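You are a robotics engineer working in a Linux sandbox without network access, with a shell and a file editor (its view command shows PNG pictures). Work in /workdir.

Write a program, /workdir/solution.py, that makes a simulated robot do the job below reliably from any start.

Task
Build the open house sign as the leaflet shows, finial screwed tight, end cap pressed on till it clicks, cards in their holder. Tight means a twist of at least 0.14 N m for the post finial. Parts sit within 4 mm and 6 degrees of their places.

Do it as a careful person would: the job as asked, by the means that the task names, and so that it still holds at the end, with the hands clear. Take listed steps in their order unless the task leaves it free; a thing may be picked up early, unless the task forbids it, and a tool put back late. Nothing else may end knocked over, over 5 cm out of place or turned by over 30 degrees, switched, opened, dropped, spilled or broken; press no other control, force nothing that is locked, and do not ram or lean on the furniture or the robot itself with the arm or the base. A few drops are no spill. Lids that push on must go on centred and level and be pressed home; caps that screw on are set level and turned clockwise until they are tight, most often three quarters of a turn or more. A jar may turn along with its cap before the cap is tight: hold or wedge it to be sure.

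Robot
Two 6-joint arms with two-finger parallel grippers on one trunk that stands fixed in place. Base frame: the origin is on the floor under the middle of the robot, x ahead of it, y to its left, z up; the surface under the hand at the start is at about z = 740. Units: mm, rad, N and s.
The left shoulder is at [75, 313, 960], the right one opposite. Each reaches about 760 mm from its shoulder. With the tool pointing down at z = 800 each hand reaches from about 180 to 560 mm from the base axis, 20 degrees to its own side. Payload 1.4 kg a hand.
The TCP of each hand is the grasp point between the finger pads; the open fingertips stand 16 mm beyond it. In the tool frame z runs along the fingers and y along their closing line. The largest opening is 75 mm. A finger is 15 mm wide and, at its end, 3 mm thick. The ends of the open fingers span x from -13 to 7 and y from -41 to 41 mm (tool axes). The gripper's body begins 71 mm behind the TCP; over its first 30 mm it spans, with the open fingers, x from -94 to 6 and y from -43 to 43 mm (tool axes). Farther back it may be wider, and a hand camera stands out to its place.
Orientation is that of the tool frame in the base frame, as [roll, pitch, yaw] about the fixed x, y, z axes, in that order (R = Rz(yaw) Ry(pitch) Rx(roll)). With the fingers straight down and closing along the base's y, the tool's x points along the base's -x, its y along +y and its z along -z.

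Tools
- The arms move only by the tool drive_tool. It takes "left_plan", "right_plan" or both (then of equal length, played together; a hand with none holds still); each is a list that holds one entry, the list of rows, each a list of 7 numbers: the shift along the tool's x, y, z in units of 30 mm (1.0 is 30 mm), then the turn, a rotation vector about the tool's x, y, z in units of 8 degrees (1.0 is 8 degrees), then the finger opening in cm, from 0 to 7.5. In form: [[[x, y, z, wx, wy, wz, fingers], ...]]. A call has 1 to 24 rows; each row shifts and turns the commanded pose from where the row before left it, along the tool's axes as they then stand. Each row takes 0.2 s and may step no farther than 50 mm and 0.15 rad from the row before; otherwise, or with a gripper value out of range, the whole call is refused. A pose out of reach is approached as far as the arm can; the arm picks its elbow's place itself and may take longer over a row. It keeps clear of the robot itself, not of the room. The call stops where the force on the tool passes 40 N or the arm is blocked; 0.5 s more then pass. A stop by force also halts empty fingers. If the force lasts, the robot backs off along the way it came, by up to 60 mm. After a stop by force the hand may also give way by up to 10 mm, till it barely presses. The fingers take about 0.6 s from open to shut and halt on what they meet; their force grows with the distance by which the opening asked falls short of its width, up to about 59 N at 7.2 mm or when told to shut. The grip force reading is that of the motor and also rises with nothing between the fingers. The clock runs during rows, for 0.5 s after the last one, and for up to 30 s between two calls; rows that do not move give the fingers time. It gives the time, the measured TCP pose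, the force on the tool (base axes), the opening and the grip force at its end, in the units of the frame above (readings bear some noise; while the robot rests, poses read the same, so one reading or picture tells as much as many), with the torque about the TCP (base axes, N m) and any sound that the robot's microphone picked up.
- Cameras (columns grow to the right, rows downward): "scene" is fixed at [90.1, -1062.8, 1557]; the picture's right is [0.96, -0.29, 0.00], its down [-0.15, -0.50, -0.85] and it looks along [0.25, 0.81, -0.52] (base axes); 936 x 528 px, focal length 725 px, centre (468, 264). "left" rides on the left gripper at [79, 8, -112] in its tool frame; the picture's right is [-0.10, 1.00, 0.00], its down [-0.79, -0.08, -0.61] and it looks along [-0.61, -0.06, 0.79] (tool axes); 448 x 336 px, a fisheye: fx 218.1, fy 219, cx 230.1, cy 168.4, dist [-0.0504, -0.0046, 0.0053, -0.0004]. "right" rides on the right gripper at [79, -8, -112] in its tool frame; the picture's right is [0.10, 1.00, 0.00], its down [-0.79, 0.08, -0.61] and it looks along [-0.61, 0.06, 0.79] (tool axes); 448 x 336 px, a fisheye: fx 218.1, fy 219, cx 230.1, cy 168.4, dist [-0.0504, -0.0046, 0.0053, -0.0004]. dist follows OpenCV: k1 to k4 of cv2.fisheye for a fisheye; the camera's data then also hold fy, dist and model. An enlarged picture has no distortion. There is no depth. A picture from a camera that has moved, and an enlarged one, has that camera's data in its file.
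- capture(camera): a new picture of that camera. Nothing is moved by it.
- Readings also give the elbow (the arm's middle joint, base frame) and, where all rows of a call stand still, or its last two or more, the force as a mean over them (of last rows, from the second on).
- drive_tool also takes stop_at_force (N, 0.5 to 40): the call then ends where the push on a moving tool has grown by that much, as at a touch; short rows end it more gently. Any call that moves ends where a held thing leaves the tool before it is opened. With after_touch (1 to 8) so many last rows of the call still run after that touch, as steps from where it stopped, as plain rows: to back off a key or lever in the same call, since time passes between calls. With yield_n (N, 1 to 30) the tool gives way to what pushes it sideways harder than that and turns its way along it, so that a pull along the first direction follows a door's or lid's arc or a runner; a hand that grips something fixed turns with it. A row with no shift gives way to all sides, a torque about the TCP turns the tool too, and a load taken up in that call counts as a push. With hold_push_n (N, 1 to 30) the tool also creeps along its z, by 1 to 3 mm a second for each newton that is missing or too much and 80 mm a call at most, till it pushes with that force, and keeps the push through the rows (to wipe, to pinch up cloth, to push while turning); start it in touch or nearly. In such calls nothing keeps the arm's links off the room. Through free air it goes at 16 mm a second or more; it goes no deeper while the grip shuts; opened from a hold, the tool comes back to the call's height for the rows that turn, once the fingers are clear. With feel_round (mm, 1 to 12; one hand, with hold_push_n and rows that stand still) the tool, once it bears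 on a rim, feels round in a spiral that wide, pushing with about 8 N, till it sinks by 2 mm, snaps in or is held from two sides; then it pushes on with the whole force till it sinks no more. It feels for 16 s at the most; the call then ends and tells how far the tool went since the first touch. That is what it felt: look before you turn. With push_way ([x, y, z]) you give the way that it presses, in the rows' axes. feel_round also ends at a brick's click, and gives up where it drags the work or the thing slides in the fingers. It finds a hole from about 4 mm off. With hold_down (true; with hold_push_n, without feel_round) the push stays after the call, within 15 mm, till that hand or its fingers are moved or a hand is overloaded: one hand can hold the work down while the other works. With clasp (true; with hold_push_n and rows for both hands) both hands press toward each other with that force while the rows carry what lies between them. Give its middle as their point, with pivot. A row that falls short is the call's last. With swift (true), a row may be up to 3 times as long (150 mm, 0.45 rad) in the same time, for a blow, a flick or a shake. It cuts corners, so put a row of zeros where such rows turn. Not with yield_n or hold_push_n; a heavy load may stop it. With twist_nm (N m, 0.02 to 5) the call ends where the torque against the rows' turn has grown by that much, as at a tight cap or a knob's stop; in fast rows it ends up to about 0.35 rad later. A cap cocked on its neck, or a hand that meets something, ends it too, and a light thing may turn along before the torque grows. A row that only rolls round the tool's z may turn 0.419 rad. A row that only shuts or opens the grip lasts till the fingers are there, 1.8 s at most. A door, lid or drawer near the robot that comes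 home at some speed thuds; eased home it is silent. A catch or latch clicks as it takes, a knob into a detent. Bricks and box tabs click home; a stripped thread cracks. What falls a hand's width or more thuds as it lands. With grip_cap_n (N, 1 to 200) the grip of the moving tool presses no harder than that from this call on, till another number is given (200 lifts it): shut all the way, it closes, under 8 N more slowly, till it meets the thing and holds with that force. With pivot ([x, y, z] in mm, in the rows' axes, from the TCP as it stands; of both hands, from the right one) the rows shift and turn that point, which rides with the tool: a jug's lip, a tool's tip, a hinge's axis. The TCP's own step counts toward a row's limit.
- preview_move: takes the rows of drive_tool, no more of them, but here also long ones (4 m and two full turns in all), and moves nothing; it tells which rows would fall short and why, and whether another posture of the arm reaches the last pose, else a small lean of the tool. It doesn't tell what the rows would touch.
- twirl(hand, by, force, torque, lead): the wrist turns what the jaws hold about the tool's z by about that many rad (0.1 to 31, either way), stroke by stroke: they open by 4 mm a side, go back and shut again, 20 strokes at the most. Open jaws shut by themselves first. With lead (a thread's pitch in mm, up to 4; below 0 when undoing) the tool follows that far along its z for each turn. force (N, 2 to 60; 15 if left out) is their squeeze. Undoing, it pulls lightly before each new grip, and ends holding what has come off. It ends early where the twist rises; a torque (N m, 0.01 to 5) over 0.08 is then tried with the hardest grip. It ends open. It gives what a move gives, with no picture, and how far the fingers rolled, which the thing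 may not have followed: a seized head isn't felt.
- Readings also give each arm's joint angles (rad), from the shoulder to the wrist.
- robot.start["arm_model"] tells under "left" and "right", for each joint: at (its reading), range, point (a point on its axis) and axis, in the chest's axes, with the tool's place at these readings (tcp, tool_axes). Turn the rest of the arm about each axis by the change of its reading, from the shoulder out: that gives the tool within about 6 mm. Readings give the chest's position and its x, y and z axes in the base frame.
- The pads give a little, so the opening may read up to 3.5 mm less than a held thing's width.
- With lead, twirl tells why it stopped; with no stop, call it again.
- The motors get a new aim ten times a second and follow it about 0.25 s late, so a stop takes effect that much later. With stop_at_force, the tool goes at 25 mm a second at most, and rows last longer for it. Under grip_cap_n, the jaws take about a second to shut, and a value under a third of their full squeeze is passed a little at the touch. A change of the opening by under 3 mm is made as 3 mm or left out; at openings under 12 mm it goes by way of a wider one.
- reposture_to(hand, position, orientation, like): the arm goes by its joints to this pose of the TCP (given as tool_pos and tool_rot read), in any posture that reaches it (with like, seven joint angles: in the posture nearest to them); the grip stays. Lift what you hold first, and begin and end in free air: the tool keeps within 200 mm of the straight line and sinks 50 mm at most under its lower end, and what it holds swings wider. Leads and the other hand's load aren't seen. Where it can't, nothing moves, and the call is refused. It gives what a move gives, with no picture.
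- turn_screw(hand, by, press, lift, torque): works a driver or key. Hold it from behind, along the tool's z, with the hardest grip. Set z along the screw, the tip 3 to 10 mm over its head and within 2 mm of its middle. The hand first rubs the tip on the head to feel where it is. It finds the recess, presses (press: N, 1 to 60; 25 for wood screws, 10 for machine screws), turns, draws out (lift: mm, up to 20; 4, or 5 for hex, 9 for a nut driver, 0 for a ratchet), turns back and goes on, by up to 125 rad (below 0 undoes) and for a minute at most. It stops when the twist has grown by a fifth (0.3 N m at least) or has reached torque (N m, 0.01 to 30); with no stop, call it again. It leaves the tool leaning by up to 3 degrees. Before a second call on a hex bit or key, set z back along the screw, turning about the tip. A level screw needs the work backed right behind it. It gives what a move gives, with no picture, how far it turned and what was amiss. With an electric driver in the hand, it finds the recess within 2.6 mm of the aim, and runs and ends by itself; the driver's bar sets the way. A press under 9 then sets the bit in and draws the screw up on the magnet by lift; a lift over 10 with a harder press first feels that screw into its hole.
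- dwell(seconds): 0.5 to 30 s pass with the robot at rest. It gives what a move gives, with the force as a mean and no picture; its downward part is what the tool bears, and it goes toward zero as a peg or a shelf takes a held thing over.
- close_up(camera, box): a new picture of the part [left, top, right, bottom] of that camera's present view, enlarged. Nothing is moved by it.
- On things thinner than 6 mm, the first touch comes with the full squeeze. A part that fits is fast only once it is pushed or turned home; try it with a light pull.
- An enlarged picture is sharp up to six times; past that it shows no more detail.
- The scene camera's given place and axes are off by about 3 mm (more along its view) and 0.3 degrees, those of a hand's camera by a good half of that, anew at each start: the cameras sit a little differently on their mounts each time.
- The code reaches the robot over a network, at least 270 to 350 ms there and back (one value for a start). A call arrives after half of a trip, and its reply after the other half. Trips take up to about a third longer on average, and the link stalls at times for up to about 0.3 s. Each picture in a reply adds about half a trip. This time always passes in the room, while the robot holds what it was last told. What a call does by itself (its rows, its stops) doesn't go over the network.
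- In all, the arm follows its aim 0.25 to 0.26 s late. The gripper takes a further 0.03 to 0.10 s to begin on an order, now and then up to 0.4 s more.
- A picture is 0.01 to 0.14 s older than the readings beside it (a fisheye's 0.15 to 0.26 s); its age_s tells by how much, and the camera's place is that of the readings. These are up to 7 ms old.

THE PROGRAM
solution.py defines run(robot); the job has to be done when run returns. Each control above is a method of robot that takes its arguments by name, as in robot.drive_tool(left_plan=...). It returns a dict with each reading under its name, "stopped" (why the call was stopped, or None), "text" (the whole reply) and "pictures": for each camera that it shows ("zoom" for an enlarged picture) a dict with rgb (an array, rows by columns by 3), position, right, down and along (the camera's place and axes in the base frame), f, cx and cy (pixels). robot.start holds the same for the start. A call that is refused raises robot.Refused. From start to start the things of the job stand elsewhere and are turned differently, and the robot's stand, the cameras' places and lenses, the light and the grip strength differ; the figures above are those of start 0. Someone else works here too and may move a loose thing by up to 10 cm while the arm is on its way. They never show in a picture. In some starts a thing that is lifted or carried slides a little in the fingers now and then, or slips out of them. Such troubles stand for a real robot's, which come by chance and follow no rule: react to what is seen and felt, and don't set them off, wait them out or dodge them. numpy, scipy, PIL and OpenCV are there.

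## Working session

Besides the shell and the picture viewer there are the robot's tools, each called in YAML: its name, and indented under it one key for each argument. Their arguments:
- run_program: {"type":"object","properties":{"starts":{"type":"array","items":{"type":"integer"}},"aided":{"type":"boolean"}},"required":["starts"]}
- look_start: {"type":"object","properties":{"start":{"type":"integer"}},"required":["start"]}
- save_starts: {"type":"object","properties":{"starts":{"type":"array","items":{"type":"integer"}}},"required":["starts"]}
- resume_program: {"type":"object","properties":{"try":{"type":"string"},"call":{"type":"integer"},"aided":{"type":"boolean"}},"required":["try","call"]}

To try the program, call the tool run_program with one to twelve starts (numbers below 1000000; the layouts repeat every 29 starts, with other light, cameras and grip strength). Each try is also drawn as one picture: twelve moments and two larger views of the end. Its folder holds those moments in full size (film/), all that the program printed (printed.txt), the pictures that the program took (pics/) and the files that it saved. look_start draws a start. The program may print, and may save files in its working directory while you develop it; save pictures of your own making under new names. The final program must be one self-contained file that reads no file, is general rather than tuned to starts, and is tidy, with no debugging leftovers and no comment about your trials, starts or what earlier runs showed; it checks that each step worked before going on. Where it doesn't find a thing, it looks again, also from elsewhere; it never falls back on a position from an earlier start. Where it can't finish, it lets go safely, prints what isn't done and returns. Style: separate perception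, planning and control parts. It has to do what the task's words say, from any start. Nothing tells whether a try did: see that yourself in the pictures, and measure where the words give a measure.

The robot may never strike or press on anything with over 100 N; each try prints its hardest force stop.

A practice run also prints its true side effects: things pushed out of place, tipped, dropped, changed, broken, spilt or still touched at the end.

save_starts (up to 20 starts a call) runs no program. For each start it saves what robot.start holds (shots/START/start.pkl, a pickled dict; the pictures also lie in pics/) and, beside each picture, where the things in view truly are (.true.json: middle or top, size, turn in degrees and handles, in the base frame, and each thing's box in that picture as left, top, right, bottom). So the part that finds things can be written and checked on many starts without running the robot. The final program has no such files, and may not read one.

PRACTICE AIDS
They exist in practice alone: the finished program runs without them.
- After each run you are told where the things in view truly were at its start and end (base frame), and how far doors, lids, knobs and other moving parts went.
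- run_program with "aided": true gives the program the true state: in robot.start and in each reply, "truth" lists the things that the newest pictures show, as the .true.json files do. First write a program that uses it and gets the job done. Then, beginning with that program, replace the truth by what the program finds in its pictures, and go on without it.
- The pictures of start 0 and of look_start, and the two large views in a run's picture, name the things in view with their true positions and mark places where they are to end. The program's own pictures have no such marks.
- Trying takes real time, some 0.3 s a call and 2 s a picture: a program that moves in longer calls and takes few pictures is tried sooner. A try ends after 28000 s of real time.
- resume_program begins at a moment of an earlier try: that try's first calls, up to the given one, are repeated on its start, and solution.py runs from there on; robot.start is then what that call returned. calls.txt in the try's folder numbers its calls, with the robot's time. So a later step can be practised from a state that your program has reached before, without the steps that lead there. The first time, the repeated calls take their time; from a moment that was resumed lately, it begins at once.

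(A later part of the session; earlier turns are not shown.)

View /workdir/v/a.png

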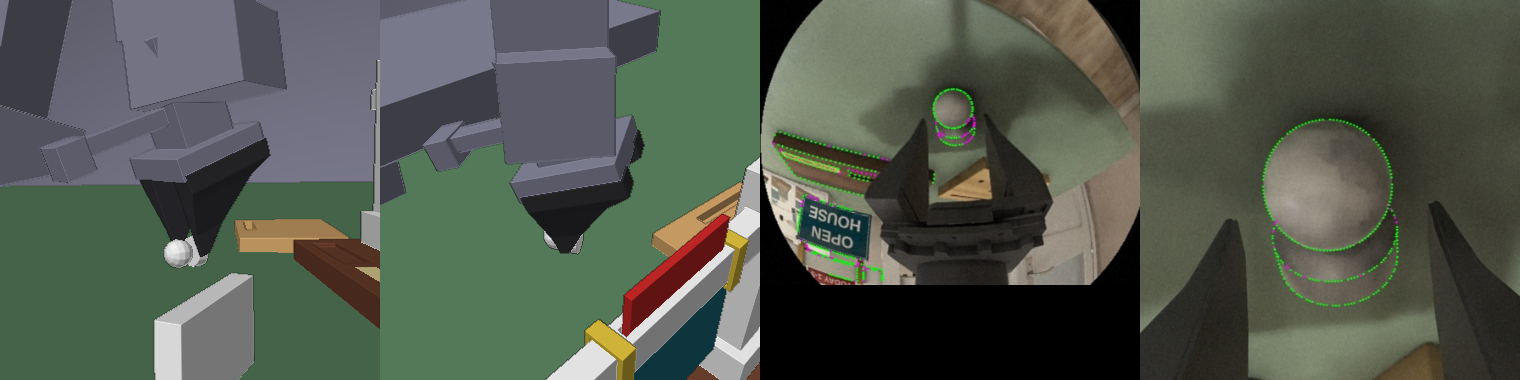

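```bash
cd /workdir && wc -l src/*.py && cat src/70_job.py
```

```text
   133 src/00_head.py
   206 src/10_shape.py
   146 src/15_parts.py
   159 src/20_kin.py
   217 src/30_view.py
   230 src/35_belief.py
    79 src/37_find.py
   165 src/38_eyes.py
    69 src/50_space.py
   109 src/52_path.py
   475 src/55_grasp.py
   256 src/60_hands.py
   742 src/70_job.py
  2986 total
# ======================================================================================
# The job
# ======================================================================================

SOUGHT = ("base", "rack", "leaflet", "panel", "rider", "holder", "arm", "post", "cards", "finial", "cap", "peg")
ATTEMPTS, MOVES = 7, 8  # for one step, and for one attempt
SHIFTING = ("arm", "panel", "rider")  # the parts that a shake of the sign may move in their seats
PITCH, MOST_TURNS = 1.0, 16  # of the finial's thread
TWIST = 0.2  # N m: well over the 0.14 asked for, and well under what turns the base


class Worker:
    """Fetches parts and brings them to their seats."""

    def __init__(self, robot):
        self.belief = RobotBelief(robot.start)
        self.eyes, self.hands = Eyes(robot, self.belief), Hands(robot, self.belief)
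        self.reseats, self.tight, self.upset = dict.fromkeys(STEPS, 0), False, False
        self.trail = {side: [] for side in SIDES}  # joint angles by which a hand gets back into free air

    # ---- how far the sign has got

    @property
    def built(self):
        return [name for name in ("base", *STEPS) if self.belief.hangs_on(name, "base")]

    def off_seat(self, name):
        """How far a part is short of its seat, how far beside its way in, and how far turned."""
        part = PARTS[name]
        at = inv(self.belief[part.host]) @ self.belief[name]
        shift = apply(at, part.shape.middle) - apply(part.seat, part.shape.middle)
        turn = swing(at[:3, 2], part.seat[:3, 2]) if part.round else rotvec((inv(part.seat) @ at @ part.turns)[:, :3, :3])
        return -shift @ part.way, norm(np.cross(shift, part.way)), np.min(norm(turn))

    def is_engaged(self, name):
        """Whether a part stands free and well on its way in."""
        if not {name, PARTS[name].host} <= {*self.belief.local} or self.belief.parent[name] in SIDES:
            return False
        short, aside, turn = self.off_seat(name)
        return abs(short) < min(0.7 * PARTS[name].travel, 45) and aside < 8 and turn < 12 * DEG

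    def sits(self, name):
        """Whether a part is in its seat; at first it has to be well within the 4 mm allowed."""
        if not self.is_engaged(name):
            return False
        if name in ("cap", "finial"):
            return name == "finial" or self.hands.clicked
        short, aside, _ = self.off_seat(name)
        return np.hypot(short, 0.7 * aside) < min(2.5 + 0.3 * self.reseats[name], 3.4)

    def is_done(self, name):
        return name in self.built and self.sits(name) and (name != "finial" or self.tight)

    # ---- getting about

    def obstacles(self, side):
        load = self.belief.load(side)
        return surroundings(self.belief.poses(), load and load[0]) + self.belief.bodies(OTHER[side])

    def go_if_free(self, side, goal):
        """Takes an arm to a posture. False, with nothing moved, if no free way is found."""
        belief, space = self.belief, Space(self.obstacles(side))
        arm, gap, load = belief.arms[side], max(belief.gap[side], self.hands.opening[side]), belief.load(side)
        if Space(belief.bodies(OTHER[side])).of_arm(arm, goal[None], gap, load)[0] < 0:
            return False
        if path := find_path(arm, space, gap, load, belief.q[side], goal):
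            self.trail[side] = np.vstack([joint_line(*leg, 40) for leg in zip([belief.q[side], *path], path)])
            self.hands.go(side, path, pace=0.8 if load else 1.0)
            self.trail[side] = path[-1:]
        return bool(path)

    def park(self, side):
        return np.abs(self.belief.q[side] - PARKED[side]).max() < 0.1 or self.go_if_free(side, PARKED[side])

    def retreat(self, side):
        trail, self.trail[side] = self.trail[side], []
        if len(trail):
            for q in trail[norm(trail - self.belief.q[side]).argmin()::-1][:3]:
                self.hands.reach(side, self.belief.arms[side].tool(q), step=6)

    def travel(self, side, goal):
        """Takes an arm to a posture; empty hands that bar the way are parked first."""
        for idle in ((), (OTHER[side],), (side, OTHER[side])):
            for each in idle:
                if not self.belief.load(each):
                    self.park(each)
            if self.go_if_free(side, goal):
                return
        raise Trouble(f"the {side} arm finds no free way")

    def make_room(self, side, tools):
        """Parks the other arm if it is near poses that this hand is to take."""
        q = self.belief.arms[side].solve(np.array(tools))[0]
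        if Space(self.belief.bodies(OTHER[side])).of_arm(self.belief.arms[side], q, WIDEST).min() < AMPLE:
            self.travel(OTHER[side], PARKED[OTHER[side]])

    # ---- looking

    def allow_play(self, kept=0.6):
        for name in self.built[1:]:
            self.belief.fade(name, kept, PLAY[name])

    def check_sign(self, views, strict=True):
        """Corrects the belief by what views show of the sign. True if they show it."""
        self.allow_play(0.95)
        base = self.belief["base"]
        sighting = self.eyes.best_fit(views, self.built, [on_table(base, 0.2, 0.06), on_table(base, 5, 2)])
        sighting = self.eyes.recalibrated(sighting, views, self.built)
        if sighting.merit > Eyes.SEEN:
            self.belief.adopt(sighting.belief)
        elif strict and sighting.expected > 120 and sighting.found < 0.25:
            raise Trouble("the sign isn't where it was")
        return sighting.merit > Eyes.SEEN

    def survey(self, wanted, rounds=1):
        """Looks the table over from one pair of lookouts after another, till the wanted parts are found."""
        unsure = [name for name in SOUGHT if self.belief.parent.get(name) is None]
        for k in range(6):
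            waiting = [(side, LOOKOUTS[side][order[k % 3]]) for side, order in zip(SIDES, ((0, 1, 2), (1, 0, 2)))
                       if not self.belief.load(side)]
            for side, lookout in waiting * 2:
                self.hands.opening[side] = WIDEST
                if np.abs(self.belief.q[side] - lookout).max() > 0.1 and not self.go_if_free(side, lookout):
                    self.park(side)
            views = [self.eyes.overview(camera) for camera in ("scene", *SIDES)]
            known = "base" in self.belief.local
            if "base" in unsure and (known and self.check_sign(views, strict=False)
                                     or self.eyes.find("base", views if known or k > 1 else views[:1])):
                unsure.remove("base")
            if "base" not in unsure:
                for view in views[1:]:
                    self.check_sign([view], strict=False)
                for name in set(self.belief.poses()) - {*unsure, *self.built, "leaflet"}:
                    self.eyes.follow(views, [name], [spread(0, 0)])
                unsure = [name for name in unsure if not self.eyes.find(name, views, name in wanted)]
            trace("UNSURE", k, unsure)
            if k >= rounds - 1 and not {"base", *wanted} & {*unsure}:
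                break
        return unsure

    def check_lying(self, name, camera):
        shape, at = PARTS[name].shape, self.belief[name]
        views = [self.eyes.whole(camera)] + self.eyes.close(camera, apply(at, shape.middle), min(shape.radius, 60) + 15)
        self.check_sign(views)
        return self.eyes.follow(views, [name], [on_table(at, 0.5, 0.5), on_table(at, 6, 8, 1)])

    def has_lost(self, name, side):
        return self.belief.gap[side] < min(width for _, _, width, _ in PARTS[name].pinches) - 3.6

    def check_held(self, name, side, views):
        if self.has_lost(name, side):
            raise Trouble(f"the {name} has slipped out of the hand")
        back = adjoint(inv(self.belief.local[name]))
        slips = [spread((0.5, 0.15, 0.5), (0.3, 1, 0.3)), spread((3, 1, 3), (1.5, 5, 1.5)),
                 spread((8, 1, 8), (3, 15, 3))]
        sighting, names = self.eyes.best_fit(views, [name], [back @ slip @ back.T for slip in slips]), [name, *self.built]
        if sighting.merit > 0.2:
            self.belief.adopt(sighting.belief)
        if 0 < sighting.merit < Eyes.RECOGNISED:
            together = fit(self.belief, views, names)
            if (better := self.eyes.recalibrated(together, views, names)) is not together:
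                self.belief.adopt(better.belief)

    def look_at_held(self, name, side):
        shape = PARTS[name].shape
        middle = apply(self.belief[name], shape.middle)
        views = [self.eyes.whole(side), *self.eyes.close(side, self.belief[side][:3, 3], shape.radius + 20)]
        for camera in ("scene", OTHER[side]):
            if self.eyes.in_sight(camera, apply(self.belief[name], part_skin(name)), name) > 0.3:
                views += self.eyes.close(camera, middle, shape.radius + 20)
        self.check_sign(views)
        self.check_held(name, side, views)

    # ---- taking

    def close_on(self, name, side, grasp):
        width = grasp.widths[0]
        gap = self.hands.grip(side, 0, 200 if name != "cards" else 25 if width < 20 else 10)
        trace("gap", gap, width)
        if not width - 4 < gap < width + 2.5:
            raise Trouble(f"the fingers shut to {gap:.0f} mm on the {name}")
        held = self.belief.relative(name, side)[0]
        pinch = apply(held, grasp.tools[0][:3, 3])
        held = shifted(turned(held, swing(held[:3, :3] @ grasp.tools[0][:3, 1], Y), pinch), -pinch[1] * Y)
        back = adjoint(inv(held))
        self.belief.put(name, held, back @ spread(1.5, (1.5, 2, 1.5)) @ back.T, side)

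    def come_up(self, name, move, look):
        """Brings the open fingers round a part; look checks where the part is."""
        side = move.side
        self.belief.reframe(name, move.part)
        on_part = inv(self.belief[name]) @ move.part @ move.grasp.tools[0]

        def tool_at(depth):
            return self.belief[name] @ on_part @ pose(depth * Z)

        roomy = Space(self.obstacles(side)).of_hand(tool_at(-APPROACH)[None], 50)[0] > 8
        self.hands.opening[side] = max(move.gap, 50 * roomy)
        self.travel(side, self.hands.joints_for(side, tool_at(-APPROACH)))
        look()
        self.hands.opening[side] = move.gap
        glide = Glide(self.hands, side, side, tool_at)
        glide.home_in(10 - APPROACH, 2.5, tries=2)
        glide.steer_to(-16)
        glide.steer_to(-6)
        look()
        glide.home_in(0, 1.0, tries=3)

    def take(self, name, move):
        def look():
            if not self.check_lying(name, side):
                raise Trouble(f"the {name} isn't where it was")

        side, tool = move.side, move.part @ move.grasp.tools[0]
        self.make_room(side, [tool, tool @ pose(-APPROACH * Z)])
        self.come_up(name, move, look)
        self.close_on(name, side, move.grasp)
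        self.hands.reach(side, shifted(self.belief[side], LIFT * Z), step=6)
        self.trail[side] = []
        self.look_at_held(name, side)
        trace("held", unscrew(self.belief.local[name] @ move.grasp.tools[0]) / (1, 1, 1, DEG, DEG, DEG))

    def come_up_to_sign(self, name, move):
        def look():
            self.check_sign([self.eyes.whole(move.side), *self.eyes.close(move.side, self.belief[move.side][:3, 3], 80)])

        if not np.isfinite(move.cost):
            raise Trouble(f"the {name} can't be held")
        self.come_up(name, move, look)

    def hold_post(self, move):
        self.come_up_to_sign("post", move)
        self.hands.grip(move.side, 0)

    def let_go(self, side):
        self.hands.grip(side, max(self.belief.gap[side] + OPEN_TO_LEAVE + 2, 16))
        self.hands.reach(side, self.belief[side] @ pose(-APPROACH * Z), step=8)
        self.trail[side] = []

    def hand_over(self, name, side, move):
        def look():
            middle, radius = apply(self.belief[name], PARTS[name].shape.middle), PARTS[name].shape.radius + 10
            self.check_held(name, side, [view for camera in SIDES for view in self.eyes.close(camera, middle, radius)]
                            + [self.eyes.whole(move.side)])

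        tool = move.part @ inv(self.belief.local[name])
        self.make_room(side, [tool])
        self.travel(side, self.hands.joints_for(side, tool))
        self.come_up(name, replace(move, part=self.belief[name]), look)
        self.close_on(name, move.side, move.grasp)
        self.let_go(side)
        self.look_at_held(name, move.side)

    def set_down(self, name, side, move):
        def tool_at(depth):
            return shifted(move.part, -depth * Z) @ inv(self.belief.local[name])

        self.make_room(side, [tool_at(-LIFT), tool_at(0)])
        self.travel(side, self.hands.joints_for(side, tool_at(-LIFT)))
        self.look_at_held(name, side)
        glide = Glide(self.hands, side, side, tool_at)
        for depth in (-16, -9, -4):
            glide.steer_to(depth)
        glide.press_to(1, 1.5)
        glide.relax()
        lying = shifted(move.part, (self.belief[name] - move.part)[:3, 3] * (1, 1, 0))
        self.belief.put(name, lying, on_table(lying, 2, 3, 0.5))
        self.let_go(side)
        if not self.check_lying(name, side):
            raise Trouble(f"the {name} didn't stay where it was set down")

    def lay_down(self, side):
        name = self.belief.load(side)[0]
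        move = self.routes(name).any_set_down(side, self.grasp_in(side))
        if not np.isfinite(move.cost):
            raise Trouble(f"the {name} can't be laid down")
        self.set_down(name, side, move)

    def shove(self, name, move):
        side, way = move.side, unit(move.step)
        start = shifted(move.tool, -RUN_UP * way)
        self.make_room(side, [start])
        self.travel(side, self.hands.joints_for(side, shifted(start, APPROACH * Z)))
        on_part = inv(self.belief[name]) @ start
        if not self.check_lying(name, side):
            raise Trouble(f"the {name} isn't where it was")
        self.hands.grip(side, 0)
        Glide(self.hands, side, side, lambda depth: shifted(self.belief[name] @ on_part, -depth * Z)).home_in(0, 2, tries=2)
        self.hands.reach(side, shifted(self.belief[name] @ on_part, RUN_UP * way + move.step), step=4)
        self.hands.reach(side, shifted(self.belief[side], APPROACH * Z - RUN_UP * way))
        self.belief.put(name, move.part, on_table(move.part, 6, 12, 0.5))
        self.survey([name])

    def slide_base(self, goal):
        """Draws the base to a goal by its post; each pull adds what the arm's bending left undone."""
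        belief, hands = self.belief, self.hands
        move = plan_slide(belief.arms, belief.poses(), goal)
        if not np.isfinite(move.cost) or in_way_of_base(belief.poses(), goal):
            raise Trouble("the base can't be drawn closer")
< truncated lines 315-461 >
...ff_seat(name), (1, 1, DEG)))
            short = 0 if part.spare else part.travel - glide.depth
            self.belief.put(name, shifted(part.seat, -short * part.way), spread(2, 1), part.host)

        part, bring = PARTS[name], {"panel": self.slide_home, "cap": self.press_on, "finial": self.set_on}
        try:
            bring.get(name, self.push_home)(name, glide, part.travel - part.spare)
        except Trouble:
            if glide.depth > safe_depth:
                leave()
            raise
        leave()
        self.let_go(glide.side)
        self.inspect([name], (None, glide.side, OTHER[glide.side]))

    def inspect(self, names, resting_hands=(*SIDES, "left")):
        """Looks for parts on the sign, from one viewpoint after another; what isn't seen there has to be sought."""
        self.allow_play()
        for side in resting_hands:
            middles = np.array([apply(self.belief[name], PARTS[name].shape.middle) for name in names])
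            if side:
                self.watch(side, (middles[:, None] + 20 * (circle(5) + Z)).reshape(-1, 3), [self.belief[side]], Z)
            views = self.views_of(middles.mean(0), "left", np.clip(max(PARTS[name].shape.radius for name in names), 60, 110))
            self.check_sign(views)
            slides = {name: np.abs(PARTS[name].way @ PARTS[name].seat[:3, :3]) * PARTS[name].travel / 12 for name in names}
            names = [name for name in names if not self.eyes.follow(views, [name], [PLAY[name], spread(4 + slides[name], 3)])]
            trace("SIGN", {name: f"{self.off_seat(name)[0]:.1f}/{self.off_seat(name)[1]:.1f}" for name in slides}, sign_truth())
            if not names:
                return
        self.belief.hang(names[-1], None)
        raise Trouble(f"the {names[-1]} isn't seen on the sign")

    def review(self):
        if "panel" in self.built:
            self.inspect([name for name in SHIFTING if name in self.built])

    def reseat(self, name):
        """Takes hold again of a part that is off its seat."""
        belief = self.belief
        self.reseats[name] += 1
        move = plan_regrasp(name, {side: arm for side, arm in belief.arms.items() if not belief.load(side)}, belief.poses())
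        trace("MOVE", name, "reseat", move.side, move.cost, *np.divide(self.off_seat(name), (1, 1, DEG)))
        if np.isfinite(move.cost):
            tools = move.part @ move.grasp.tools @ pose(np.outer((0, -APPROACH), Z))
            self.make_room(move.side, tools)
            self.watch(move.side, tools[0, :3, 3] + 30 * circle(5), tools, Z)
        self.come_up_to_sign(name, move)
        self.close_on(name, move.side, move.grasp)
        belief.reframe(name, belief[PARTS[name].host] @ PARTS[name].seat)
        self.seat(name, Glide(self.hands, move.side, name, functools.partial(self.on_way_in, name), PARTS[name].noses[-1]))

    def press_on(self, name, glide, goal):
        """Presses a part on till it clicks, while the other hand holds the post and pushes back."""
        belief, hands, side, other = self.belief, self.hands, glide.side, OTHER[glide.side]
        glide.relax()
        self.hold_post(plan_brace({other: belief.arms[other]}, belief.poses(), glide.point, glide.way))
        hands.grip(side, 0)
        at_ease = dict(hands.aim)
        bends = {side: glide.push(1), other: -hands.bends(other, belief[other][:3, 3]) @ glide.way}
        for force in (8, 16, *range(22, 70, 5)):
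            hands.drive({hand: at_ease[hand] + np.linspace(force - 4, force, 4)[:, None] * bends[hand] for hand in SIDES})
            trace("cap", force, glide.depth, glide.miss(glide.depth), [hands.reply[f"{hand}_contact_force"] for hand in SIDES])
            if hands.clicked or max(norm(hands.reply[f"{hand}_contact_force"]) for hand in SIDES) > 34:
                break
        hands.relax(*SIDES)
        self.allow_play()
        self.look_at_joint(name, glide, pressing=True)
        self.let_go(other)
        if not hands.clicked:
            raise Trouble(f"the {name} doesn't click")

    def set_on(self, name, glide, goal):
        glide.press_to(glide.depth + 3, 3, 1)
        self.look_at_joint(name, glide)
        glide.relax()

    def tighten(self, name):
        """Turns a part clockwise, stroke by stroke, till it is down on its host and withstands the twist.

        It breaks off if the strokes shake the panel out of its place.
        """
        belief, hands, part = self.belief, self.hands, PARTS[name]
        move, stroke = plan_stroke(name, belief.arms, belief.poses())
        if not stroke:
            raise Trouble(f"no hand can turn the {name}")
        side, angles = move.side, np.linspace(0, stroke, int(stroke / (7 * DEG)) + 2)
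        trace("stroke", side, move.cost, stroke / DEG, move.grasp.tools[0][2])
        turns = (inv(belief[part.host] @ part.seat) @ move.part)[:3, :3] @ axis_turns(2, -angles)

        def height():
            return (belief.local[name] - part.seat)[2, 3]

        def tools():
            return belief[part.host] @ part.seat @ pose(height() * Z, turns) @ move.grasp.tools[0]

        def track():
            """The joints for a stroke that keeps the post leaning as it does, so that it won't fall back when let go."""
            lean = belief["base"][:3, 0]
            give = belief.arms[side].compliance(hands.joints_for(side, tools()), belief[name][:3, 3]) @ lean
            return hands.joints_for(side, shifted(tools(), np.linspace(0.4, 1, len(angles))[:, None] * (0.7 * lean + 0.6 * give)))

        def look():
            self.allow_play()
            belief.loosen(name, spread((0, 0, 0.5), 0))
            self.check_sign(self.views_of(belief[name][:3, 3], side) + self.eyes.close_ups("panel", belief["panel"], 1))
            trace("height", height(), [f"{self.off_seat(each)[0]:.1f}" for each in SHIFTING if each in self.built], sign_truth())

        self.park(OTHER[side])
        self.watch(side, belief[name][:3, 3] + 25 * circle(5), [*tools()[::4], *tools()[::4] @ pose(-APPROACH * Z)], Z)
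        self.come_up(name, move, look)
        for order in (1, -1):  # an idle stroke shows how the arm errs along it
            hands.go(side, track()[::order])
            look()
        withstood, panel_sat = 0, self.sits("panel")
        for count in range(1, int(MOST_TURNS * 2 * np.pi / stroke)):
            nearly_down = height() < 1.3 * PITCH
            squeeze, pace, twist = (19, 0.3, TWIST) if nearly_down else (14, 1, 3 * TWIST)
            hands.grip(side, 0, squeeze)
            q = track()
            stop = hands.drive({side: q[1:] + hands.lead(side, np.diff(q, axis=0))}, pace, twist_nm=twist)
            reached = norm(q - belief.q[side]).argmin()
            withstood = withstood + 1 if nearly_down and "torque" in stop and angles[reached] < 35 * DEG else 0
            trace("turn", count, angles[reached] / DEG, withstood, stop[25:60])
            self.tight = withstood == 3
            if self.tight:
                return self.let_go(side)
            hands.grip(side, move.gap)
            hands.go(side, q[reached::-1])
            belief.local[name] = shifted(belief.local[name], -PITCH * angles[reached] / (2 * np.pi) * Z * (not nearly_down))
            if count % 3 == 0:
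                look()
                if panel_sat and not withstood and abs(self.off_seat("panel")[0]) > 3:
                    return self.let_go(side)
        raise Trouble(f"the {name} doesn't get tight")

    # ---- the course of the job

    def routes(self, name, slack=0.0):
        return Routes(name, self.belief.arms, self.belief.poses(), slack=slack)

    def grasp_in(self, side):
        return Grasps(inv(self.belief.load(side)[1])[None], np.array([self.belief.gap[side] + 1]), np.zeros(1))

    def make_move(self, name, routes_with):
        """Makes the next move along routes, if need be with narrower margins, and tells its kind."""
        side = self.belief.parent[name]
        for each in SIDES:
            if each != side and self.belief.load(each):
                self.lay_down(each)
        for slack in (0.0, 2.0):
            routes = routes_with(slack)
            move = routes.next_move(side, self.grasp_in(side)) if side else routes.first_move()
            if np.isfinite(move.cost):
                break
        else:
            move = routes.any_set_down(side, self.grasp_in(side)) if side else routes.best_shove()
        trace("MOVE", name, move.kind, side or move.side, move.cost, slack or "", "staging" * isinstance(routes, Staging))
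        if not np.isfinite(move.cost):
            raise Trouble(f"no way is found to bring the {name} to its place")
        if side:
            {"place": self.place, "hand over": self.hand_over, "set down": self.set_down}[move.kind](name, side, move)
        else:
            {"take": self.take, "shove": self.shove}[move.kind](name, move)
        checkpoint(self, name + " " + move.kind)
        return move.kind

    def install(self, name):
        """Does one step of the leaflet."""
        for _ in range(MOVES):
            if not self.is_engaged(name) and name in self.belief.parent.values():
                raise Trouble(f"the {name} is out of its seat, with other parts on it")
            if self.belief.parent[name] not in SIDES:
                self.belief.hang(name, PARTS[name].host if self.is_engaged(name) else None)
            if self.sits(name):
                break
            if self.is_engaged(name):
                self.reseat(name)
            else:
                self.make_move(name, functools.partial(self.routes, name))
        else:
            raise Trouble(f"the {name} doesn't get to its place")
        trace("PLACED", name, *np.divide(self.off_seat(name), (1, 1, DEG)))
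        if name == "finial":
            self.tighten(name)
        if name not in ("panel", "holder"):
            self.review()
        checkpoint(self, name + " installed")

    def stage(self, name, base):
        """Moves a part to a better spot if the sign would shut it in, or the base run into it on its way to a pose."""
        def later(slack):
            poses = self.belief.poses()
            return Routes(name, self.belief.arms, foreseen(poses, base, name), surroundings(poses, name), slack)

        def staging(slack):
            return Staging(later(slack), self.belief.poses())

        for _ in range(MOVES):
            if not self.belief.parent[name] and name not in in_way_of_base(self.belief.poses(), base):
                cost = later(0).first_move().cost
                if cost < 18 or np.isfinite(cost) and cost < staging(0).first_move().cost + 4:
                    return
            if self.make_move(name, staging) == "set down":
                return

    def come_clear(self):
        """Gets both hands into free air, the empty one first."""
        for side in sorted(SIDES, key=lambda each: bool(self.belief.load(each))):
            load = self.belief.load(side)
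            if load and self.has_lost(load[0], side):
                self.belief.forget(load[0])
            elif not load and self.belief.gap[side] > self.hands.opening[side] + 3:
                self.let_go(side)
            self.retreat(side)

    def attempt(self, action, name, *arguments):
        """Does something with a part, after a mishap first looking round. True if nothing has gone wrong."""
        try:
            if self.upset or not {"base", name} <= {*self.belief.local}:
                self.come_clear()
                if missing := {"base", name} & {*self.survey([name])}:
                    raise Trouble(f"the {missing.pop()} isn't found")
            self.upset = False
            action(name, *arguments)
        except Trouble as trouble:
            trace("TROUBLE", trouble)
            print(f"At the {name}: {trouble}.")
            self.upset = True
        return not self.upset

    def complete(self, name):
        """Does a step, and puts right what comes undone of the earlier ones meanwhile. True if the step is done."""
        attempts = {**dict.fromkeys(self.built[1:], 3), name: ATTEMPTS}
        while undone := [each for each, left in attempts.items() if left and not self.is_done(each)]:
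            attempts[undone[0]] -= 1
            if not self.attempt(self.install, undone[0]):
                with contextlib.suppress(Trouble):
                    self.come_clear()
                    self.review()
                    holding = self.belief.parent.get(undone[0])
                    if holding in SIDES and PARTS[undone[0]].steady and attempts[undone[0]] % 2:
                        self.lay_down(holding)
        return self.is_done(name)

    def bring_near(self, name, goal):
        for _ in range(2):
            if not alike(goal, self.belief[name], 7, 2.2):
                self.slide_base(goal)

    def clear_the_way(self, base):
        for name in STEPS[2:]:
            if PARTS[name].steady and name in self.belief.local:
                any(self.attempt(self.stage, name, base) for _ in range(2))

    def build(self):
        """Goes through the leaflet's steps in their order, till one can't be done."""
        if not self.belief.poses():
            with contextlib.suppress(Trouble):
                for side in SIDES:
                    self.hands.renew_aim(side)
                for side in SIDES:
                    self.park(side)
                self.survey(SOUGHT, 3)
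        trace("SURVEYED", [n + off_truth(n, T)[3:] for n, T in self.belief.poses().items()])
        checkpoint(self, "surveyed")
        if not any(self.attempt(lambda name: None, "base") for _ in range(3)):
            return
        base = plan_base(self.belief.arms, self.belief.poses())
        stays = alike(base, self.belief["base"], 0.1, 0.1)
        trace("BASE", difference(base, self.belief["base"])[[0, 1, 5]] / (1, 1, DEG))
        for name in STEPS:
            if name not in DEV.get("todo", STEPS) or self.is_done(name): continue
            if name in ("post", "peg"):
                self.clear_the_way(self.belief["base"] if stays else base)
            if name == "peg" and not stays:
                any(self.attempt(self.bring_near, "base", base) for _ in range(2))
            if not self.complete(name):
                return

    def stand_down(self):
        """Lays down whatever is still held, and takes the hands away."""
        with contextlib.suppress(Trouble):
            self.come_clear()
        for side in sorted(SIDES, key=lambda each: bool(self.belief.load(each))):
            with contextlib.suppress(Trouble):
                if self.belief.load(side):
                    self.lay_down(side)
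            with contextlib.suppress(Trouble):
                self.travel(side, PARKED[side])


def run(robot):
    worker = Worker(robot)
    worker.build()
    worker.stand_down()
    undone = [name for name in STEPS if not worker.is_done(name)]
    print(f"Not done: {', '.join(undone)}." if undone else "The sign is built.")
```

```bash
cd /workdir && sed -n 314,463p src/70_job.py
```

```text
        hands.relax(side)
        self.let_go(side)
        self.survey([])

    # ---- placing

    def watch(self, side, spots, tools, way):
        """Brings the other hand's camera to see spots from across this hand's line of sight."""
        belief, other, arm = self.belief, OTHER[side], self.belief.arms[side]
        if belief.load(other):
            return
        sweep = [body for q in arm.solve(np.array(tools))[0] for body in arm.bodies(q, belief.gap[side] + OPEN_TO_LEAVE)]
        own = unit(belief[f"{side} camera"][:3, 3] - spots.mean(0))
        blind = unit(own - way * (own @ way))
        options = viewpoints(belief, other, spots, self.obstacles(other), self.obstacles(other) + sweep,
                             lambda ways: -1.5 * (ways @ blind) ** 2 - (ways @ own) ** 2 + 2 * np.minimum(ways[:, 2], 0.55))
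        self.hands.opening[other] = WIDEST
        any(self.go_if_free(other, q) for q in options[:4])

    def views_of(self, spot, side, radius=60):
        views = [view for camera in (side, OTHER[side]) for view in (self.eyes.whole(camera), *self.eyes.close(camera, spot, radius))]
        if self.eyes.in_sight("scene", spot + 25 * circle(8)) > 0.4:
            views += self.eyes.close("scene", spot, radius + 20)
        return views

    def look_at_joint(self, name, glide, pressing=False):
        self.belief.loosen(glide.side, pressing * spread(1.5, 0.6))
        views = self.views_of(glide.point, glide.side)
        self.check_sign(views)
        self.check_held(name, glide.side, views)
        trace("seen", glide.depth, glide.miss(glide.depth), difference(self.belief[name], glide.pose_at(0) @ glide.askew)[3:] / DEG)

    def depth_under_load(self, name, glide):
        """How deep a part is seen to be while the arm bends under a push."""
        unbent = self.belief.local[glide.side]
        self.allow_play()
        self.look_at_joint(name, glide, pressing=True)
        self.allow_play()
        depth = glide.depth
        self.belief.local[glide.side] = unbent
        self.belief.loosen(glide.side, spread(0.5, 0.15))
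        return depth

    def free_corners(self, name, glide):
        """The corners of a part's nose with which there is room to lead."""
        if PARTS[name].corner is None:
            return []
        belief, side, options = self.belief, glide.side, glide.corners()
        tools = np.array([glide.leaning(corner) for corner in options]) @ inv(belief.local[name])
        costs = sweep_costs(belief.arms[side], Space(self.obstacles(side)), belief.gap[side],
                            [(glide.pose_at(depth) @ tools, 0) for depth in (-STANDOFF, 3)], slack=2.0)
        return list(itertools.compress(options, np.isfinite(costs)))

    def enter(self, name, glide, mouth):
        """Gets a part's nose into the mouth that lies at the given depth."""
        part, leads = PARTS[name], [] if mouth else self.free_corners(name, glide)
        enough, leads = mouth + part.bite, [*leads[:2], None, *leads[2:]]
        for attempt, corner in zip(range(8), itertools.cycle(leads)):
            if not mouth:
                glide.line_up(-STANDOFF, pose() if corner is None else glide.leaning(corner))
            glide.steer_to(mouth - 11)
            glide.steer_to(mouth - 8)
            self.look_at_joint(name, glide)
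            glide.steer_to(mouth - 5)
            glide.home_in(mouth - 2.5, 0.6 if corner is None else 1.2)
            if corner is None:
                glide.press_to(mouth + 3, 1)
            else:
                glide.edge_in(corner, min(10, part.travel + 2))
            if glide.depth < enough + 3:
                glide.press_to(min(glide.depth + 4, part.travel + 1), 2.5 + attempt / 5, 1 + attempt / 8)
            if self.depth_under_load(name, glide) > enough:
                trace("ENTERED", name, attempt)
                return
            glide.back_to(mouth - STANDOFF)
        raise Trouble(f"the {name} doesn't go in")

    def push_home(self, name, glide, goal):
        """Pushes a part as deep as the goal; harder, and with a wiggle, only where it sticks."""
        efforts = [(1.5, 0), (3, 1), (4, 2), (6, 1.5), (6, 2.5), (9, 2)]
        while efforts:
            start = glide.depth
            stuck = glide.press_to(min(start + 12, goal + 1), *efforts[0]) < start + 5
            if (stuck or glide.depth > goal - 1) and self.depth_under_load(name, glide) > goal - 1.2:
                return glide.relax()
            if stuck:
                efforts.pop(0)
        raise Trouble(f"the {name} doesn't go home")

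    def slide_home(self, name, glide, goal):
        """Slides a part that has no stop to the goal, from either side, and a little past it, as shakes move it back."""
        if glide.depth < goal - 14:
            self.push_home(name, glide, goal - 9)
        for count in range(7):
            miss = goal + 0.7 - self.depth_under_load(name, glide)
            if abs(miss) < 0.7 + 0.1 * count:
                break
            glide.press_to(glide.asked + 0.8 * miss, 0, count // 4)
        glide.relax()

    def on_way_in(self, name, depth):
        part = PARTS[name]
        return self.belief[part.host] @ shifted(part.seat, (depth - part.travel) * part.way + part.lift * Z)

    def place(self, name, side, move):
        part, belief = PARTS[name], self.belief
        belief.reframe(name, belief[name] @ inv(move.part) @ belief[part.host] @ part.seat)
        way, goal = belief[part.host][:3, :3] @ part.way, part.travel - part.spare
        tools = [self.on_way_in(name, depth) @ inv(belief.local[name]) for depth in (-STANDOFF, goal / 2, goal)]
        tools.append(tools[-1] @ pose(-APPROACH * Z))
        self.make_room(side, tools)
        self.travel(side, self.hands.joints_for(side, tools[0]))
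        mouth = apply(belief[part.host] @ part.seat, part.noses[0]) - way * (part.travel + 4)
        self.watch(side, mouth + 12 * circle(5) @ rot(swing(Z, way)).T, tools, way)
        checkpoint(self, name + " lined up")
        glide = Glide(self.hands, side, name, functools.partial(self.on_way_in, name), part.noses[0])
        self.look_at_joint(name, glide)
        if not np.isfinite(self.routes(name).places(side, self.grasp_in(side), slack=3.5)[0].cost):
            raise Trouble(f"the {name} has turned too far in the hand")
        for glide.nose in np.array(part.noses, float):
            mouth = norm(glide.nose - part.noses[0])
            for station in (mouth / 2.5, mouth - STANDOFF) if mouth else ():
                self.push_home(name, glide, station)
            self.enter(name, glide, mouth)
        self.seat(name, glide, 0.73 * goal)

    def seat(self, name, glide, safe_depth=-np.inf):
        """Brings a part that has entered home, lets go of it and looks whether it stays.

        If it sticks, it is kept in the hand unless it is past the safe depth.
        """
        def leave():
            trace("released at", *np.divide(self.off_seat(name), (1, 1, DEG)))
            short = 0 if part.spare else part.travel - glide.depth
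            self.belief.put(name, shifted(part.seat, -short * part.way), spread(2, 1), part.host)

        part, bring = PARTS[name], {"panel": self.slide_home, "cap": self.press_on, "finial": self.set_on}
        try:
            bring.get(name, self.push_home)(name, glide, part.travel - part.spare)
        except Trouble:
            if glide.depth > safe_depth:
                leave()
            raise
        leave()
        self.let_go(glide.side)
        self.inspect([name], (None, glide.side, OTHER[glide.side]))

    def inspect(self, names, resting_hands=(*SIDES, "left")):
        """Looks for parts on the sign, from one viewpoint after another; what isn't seen there has to be sought."""
        self.allow_play()
```

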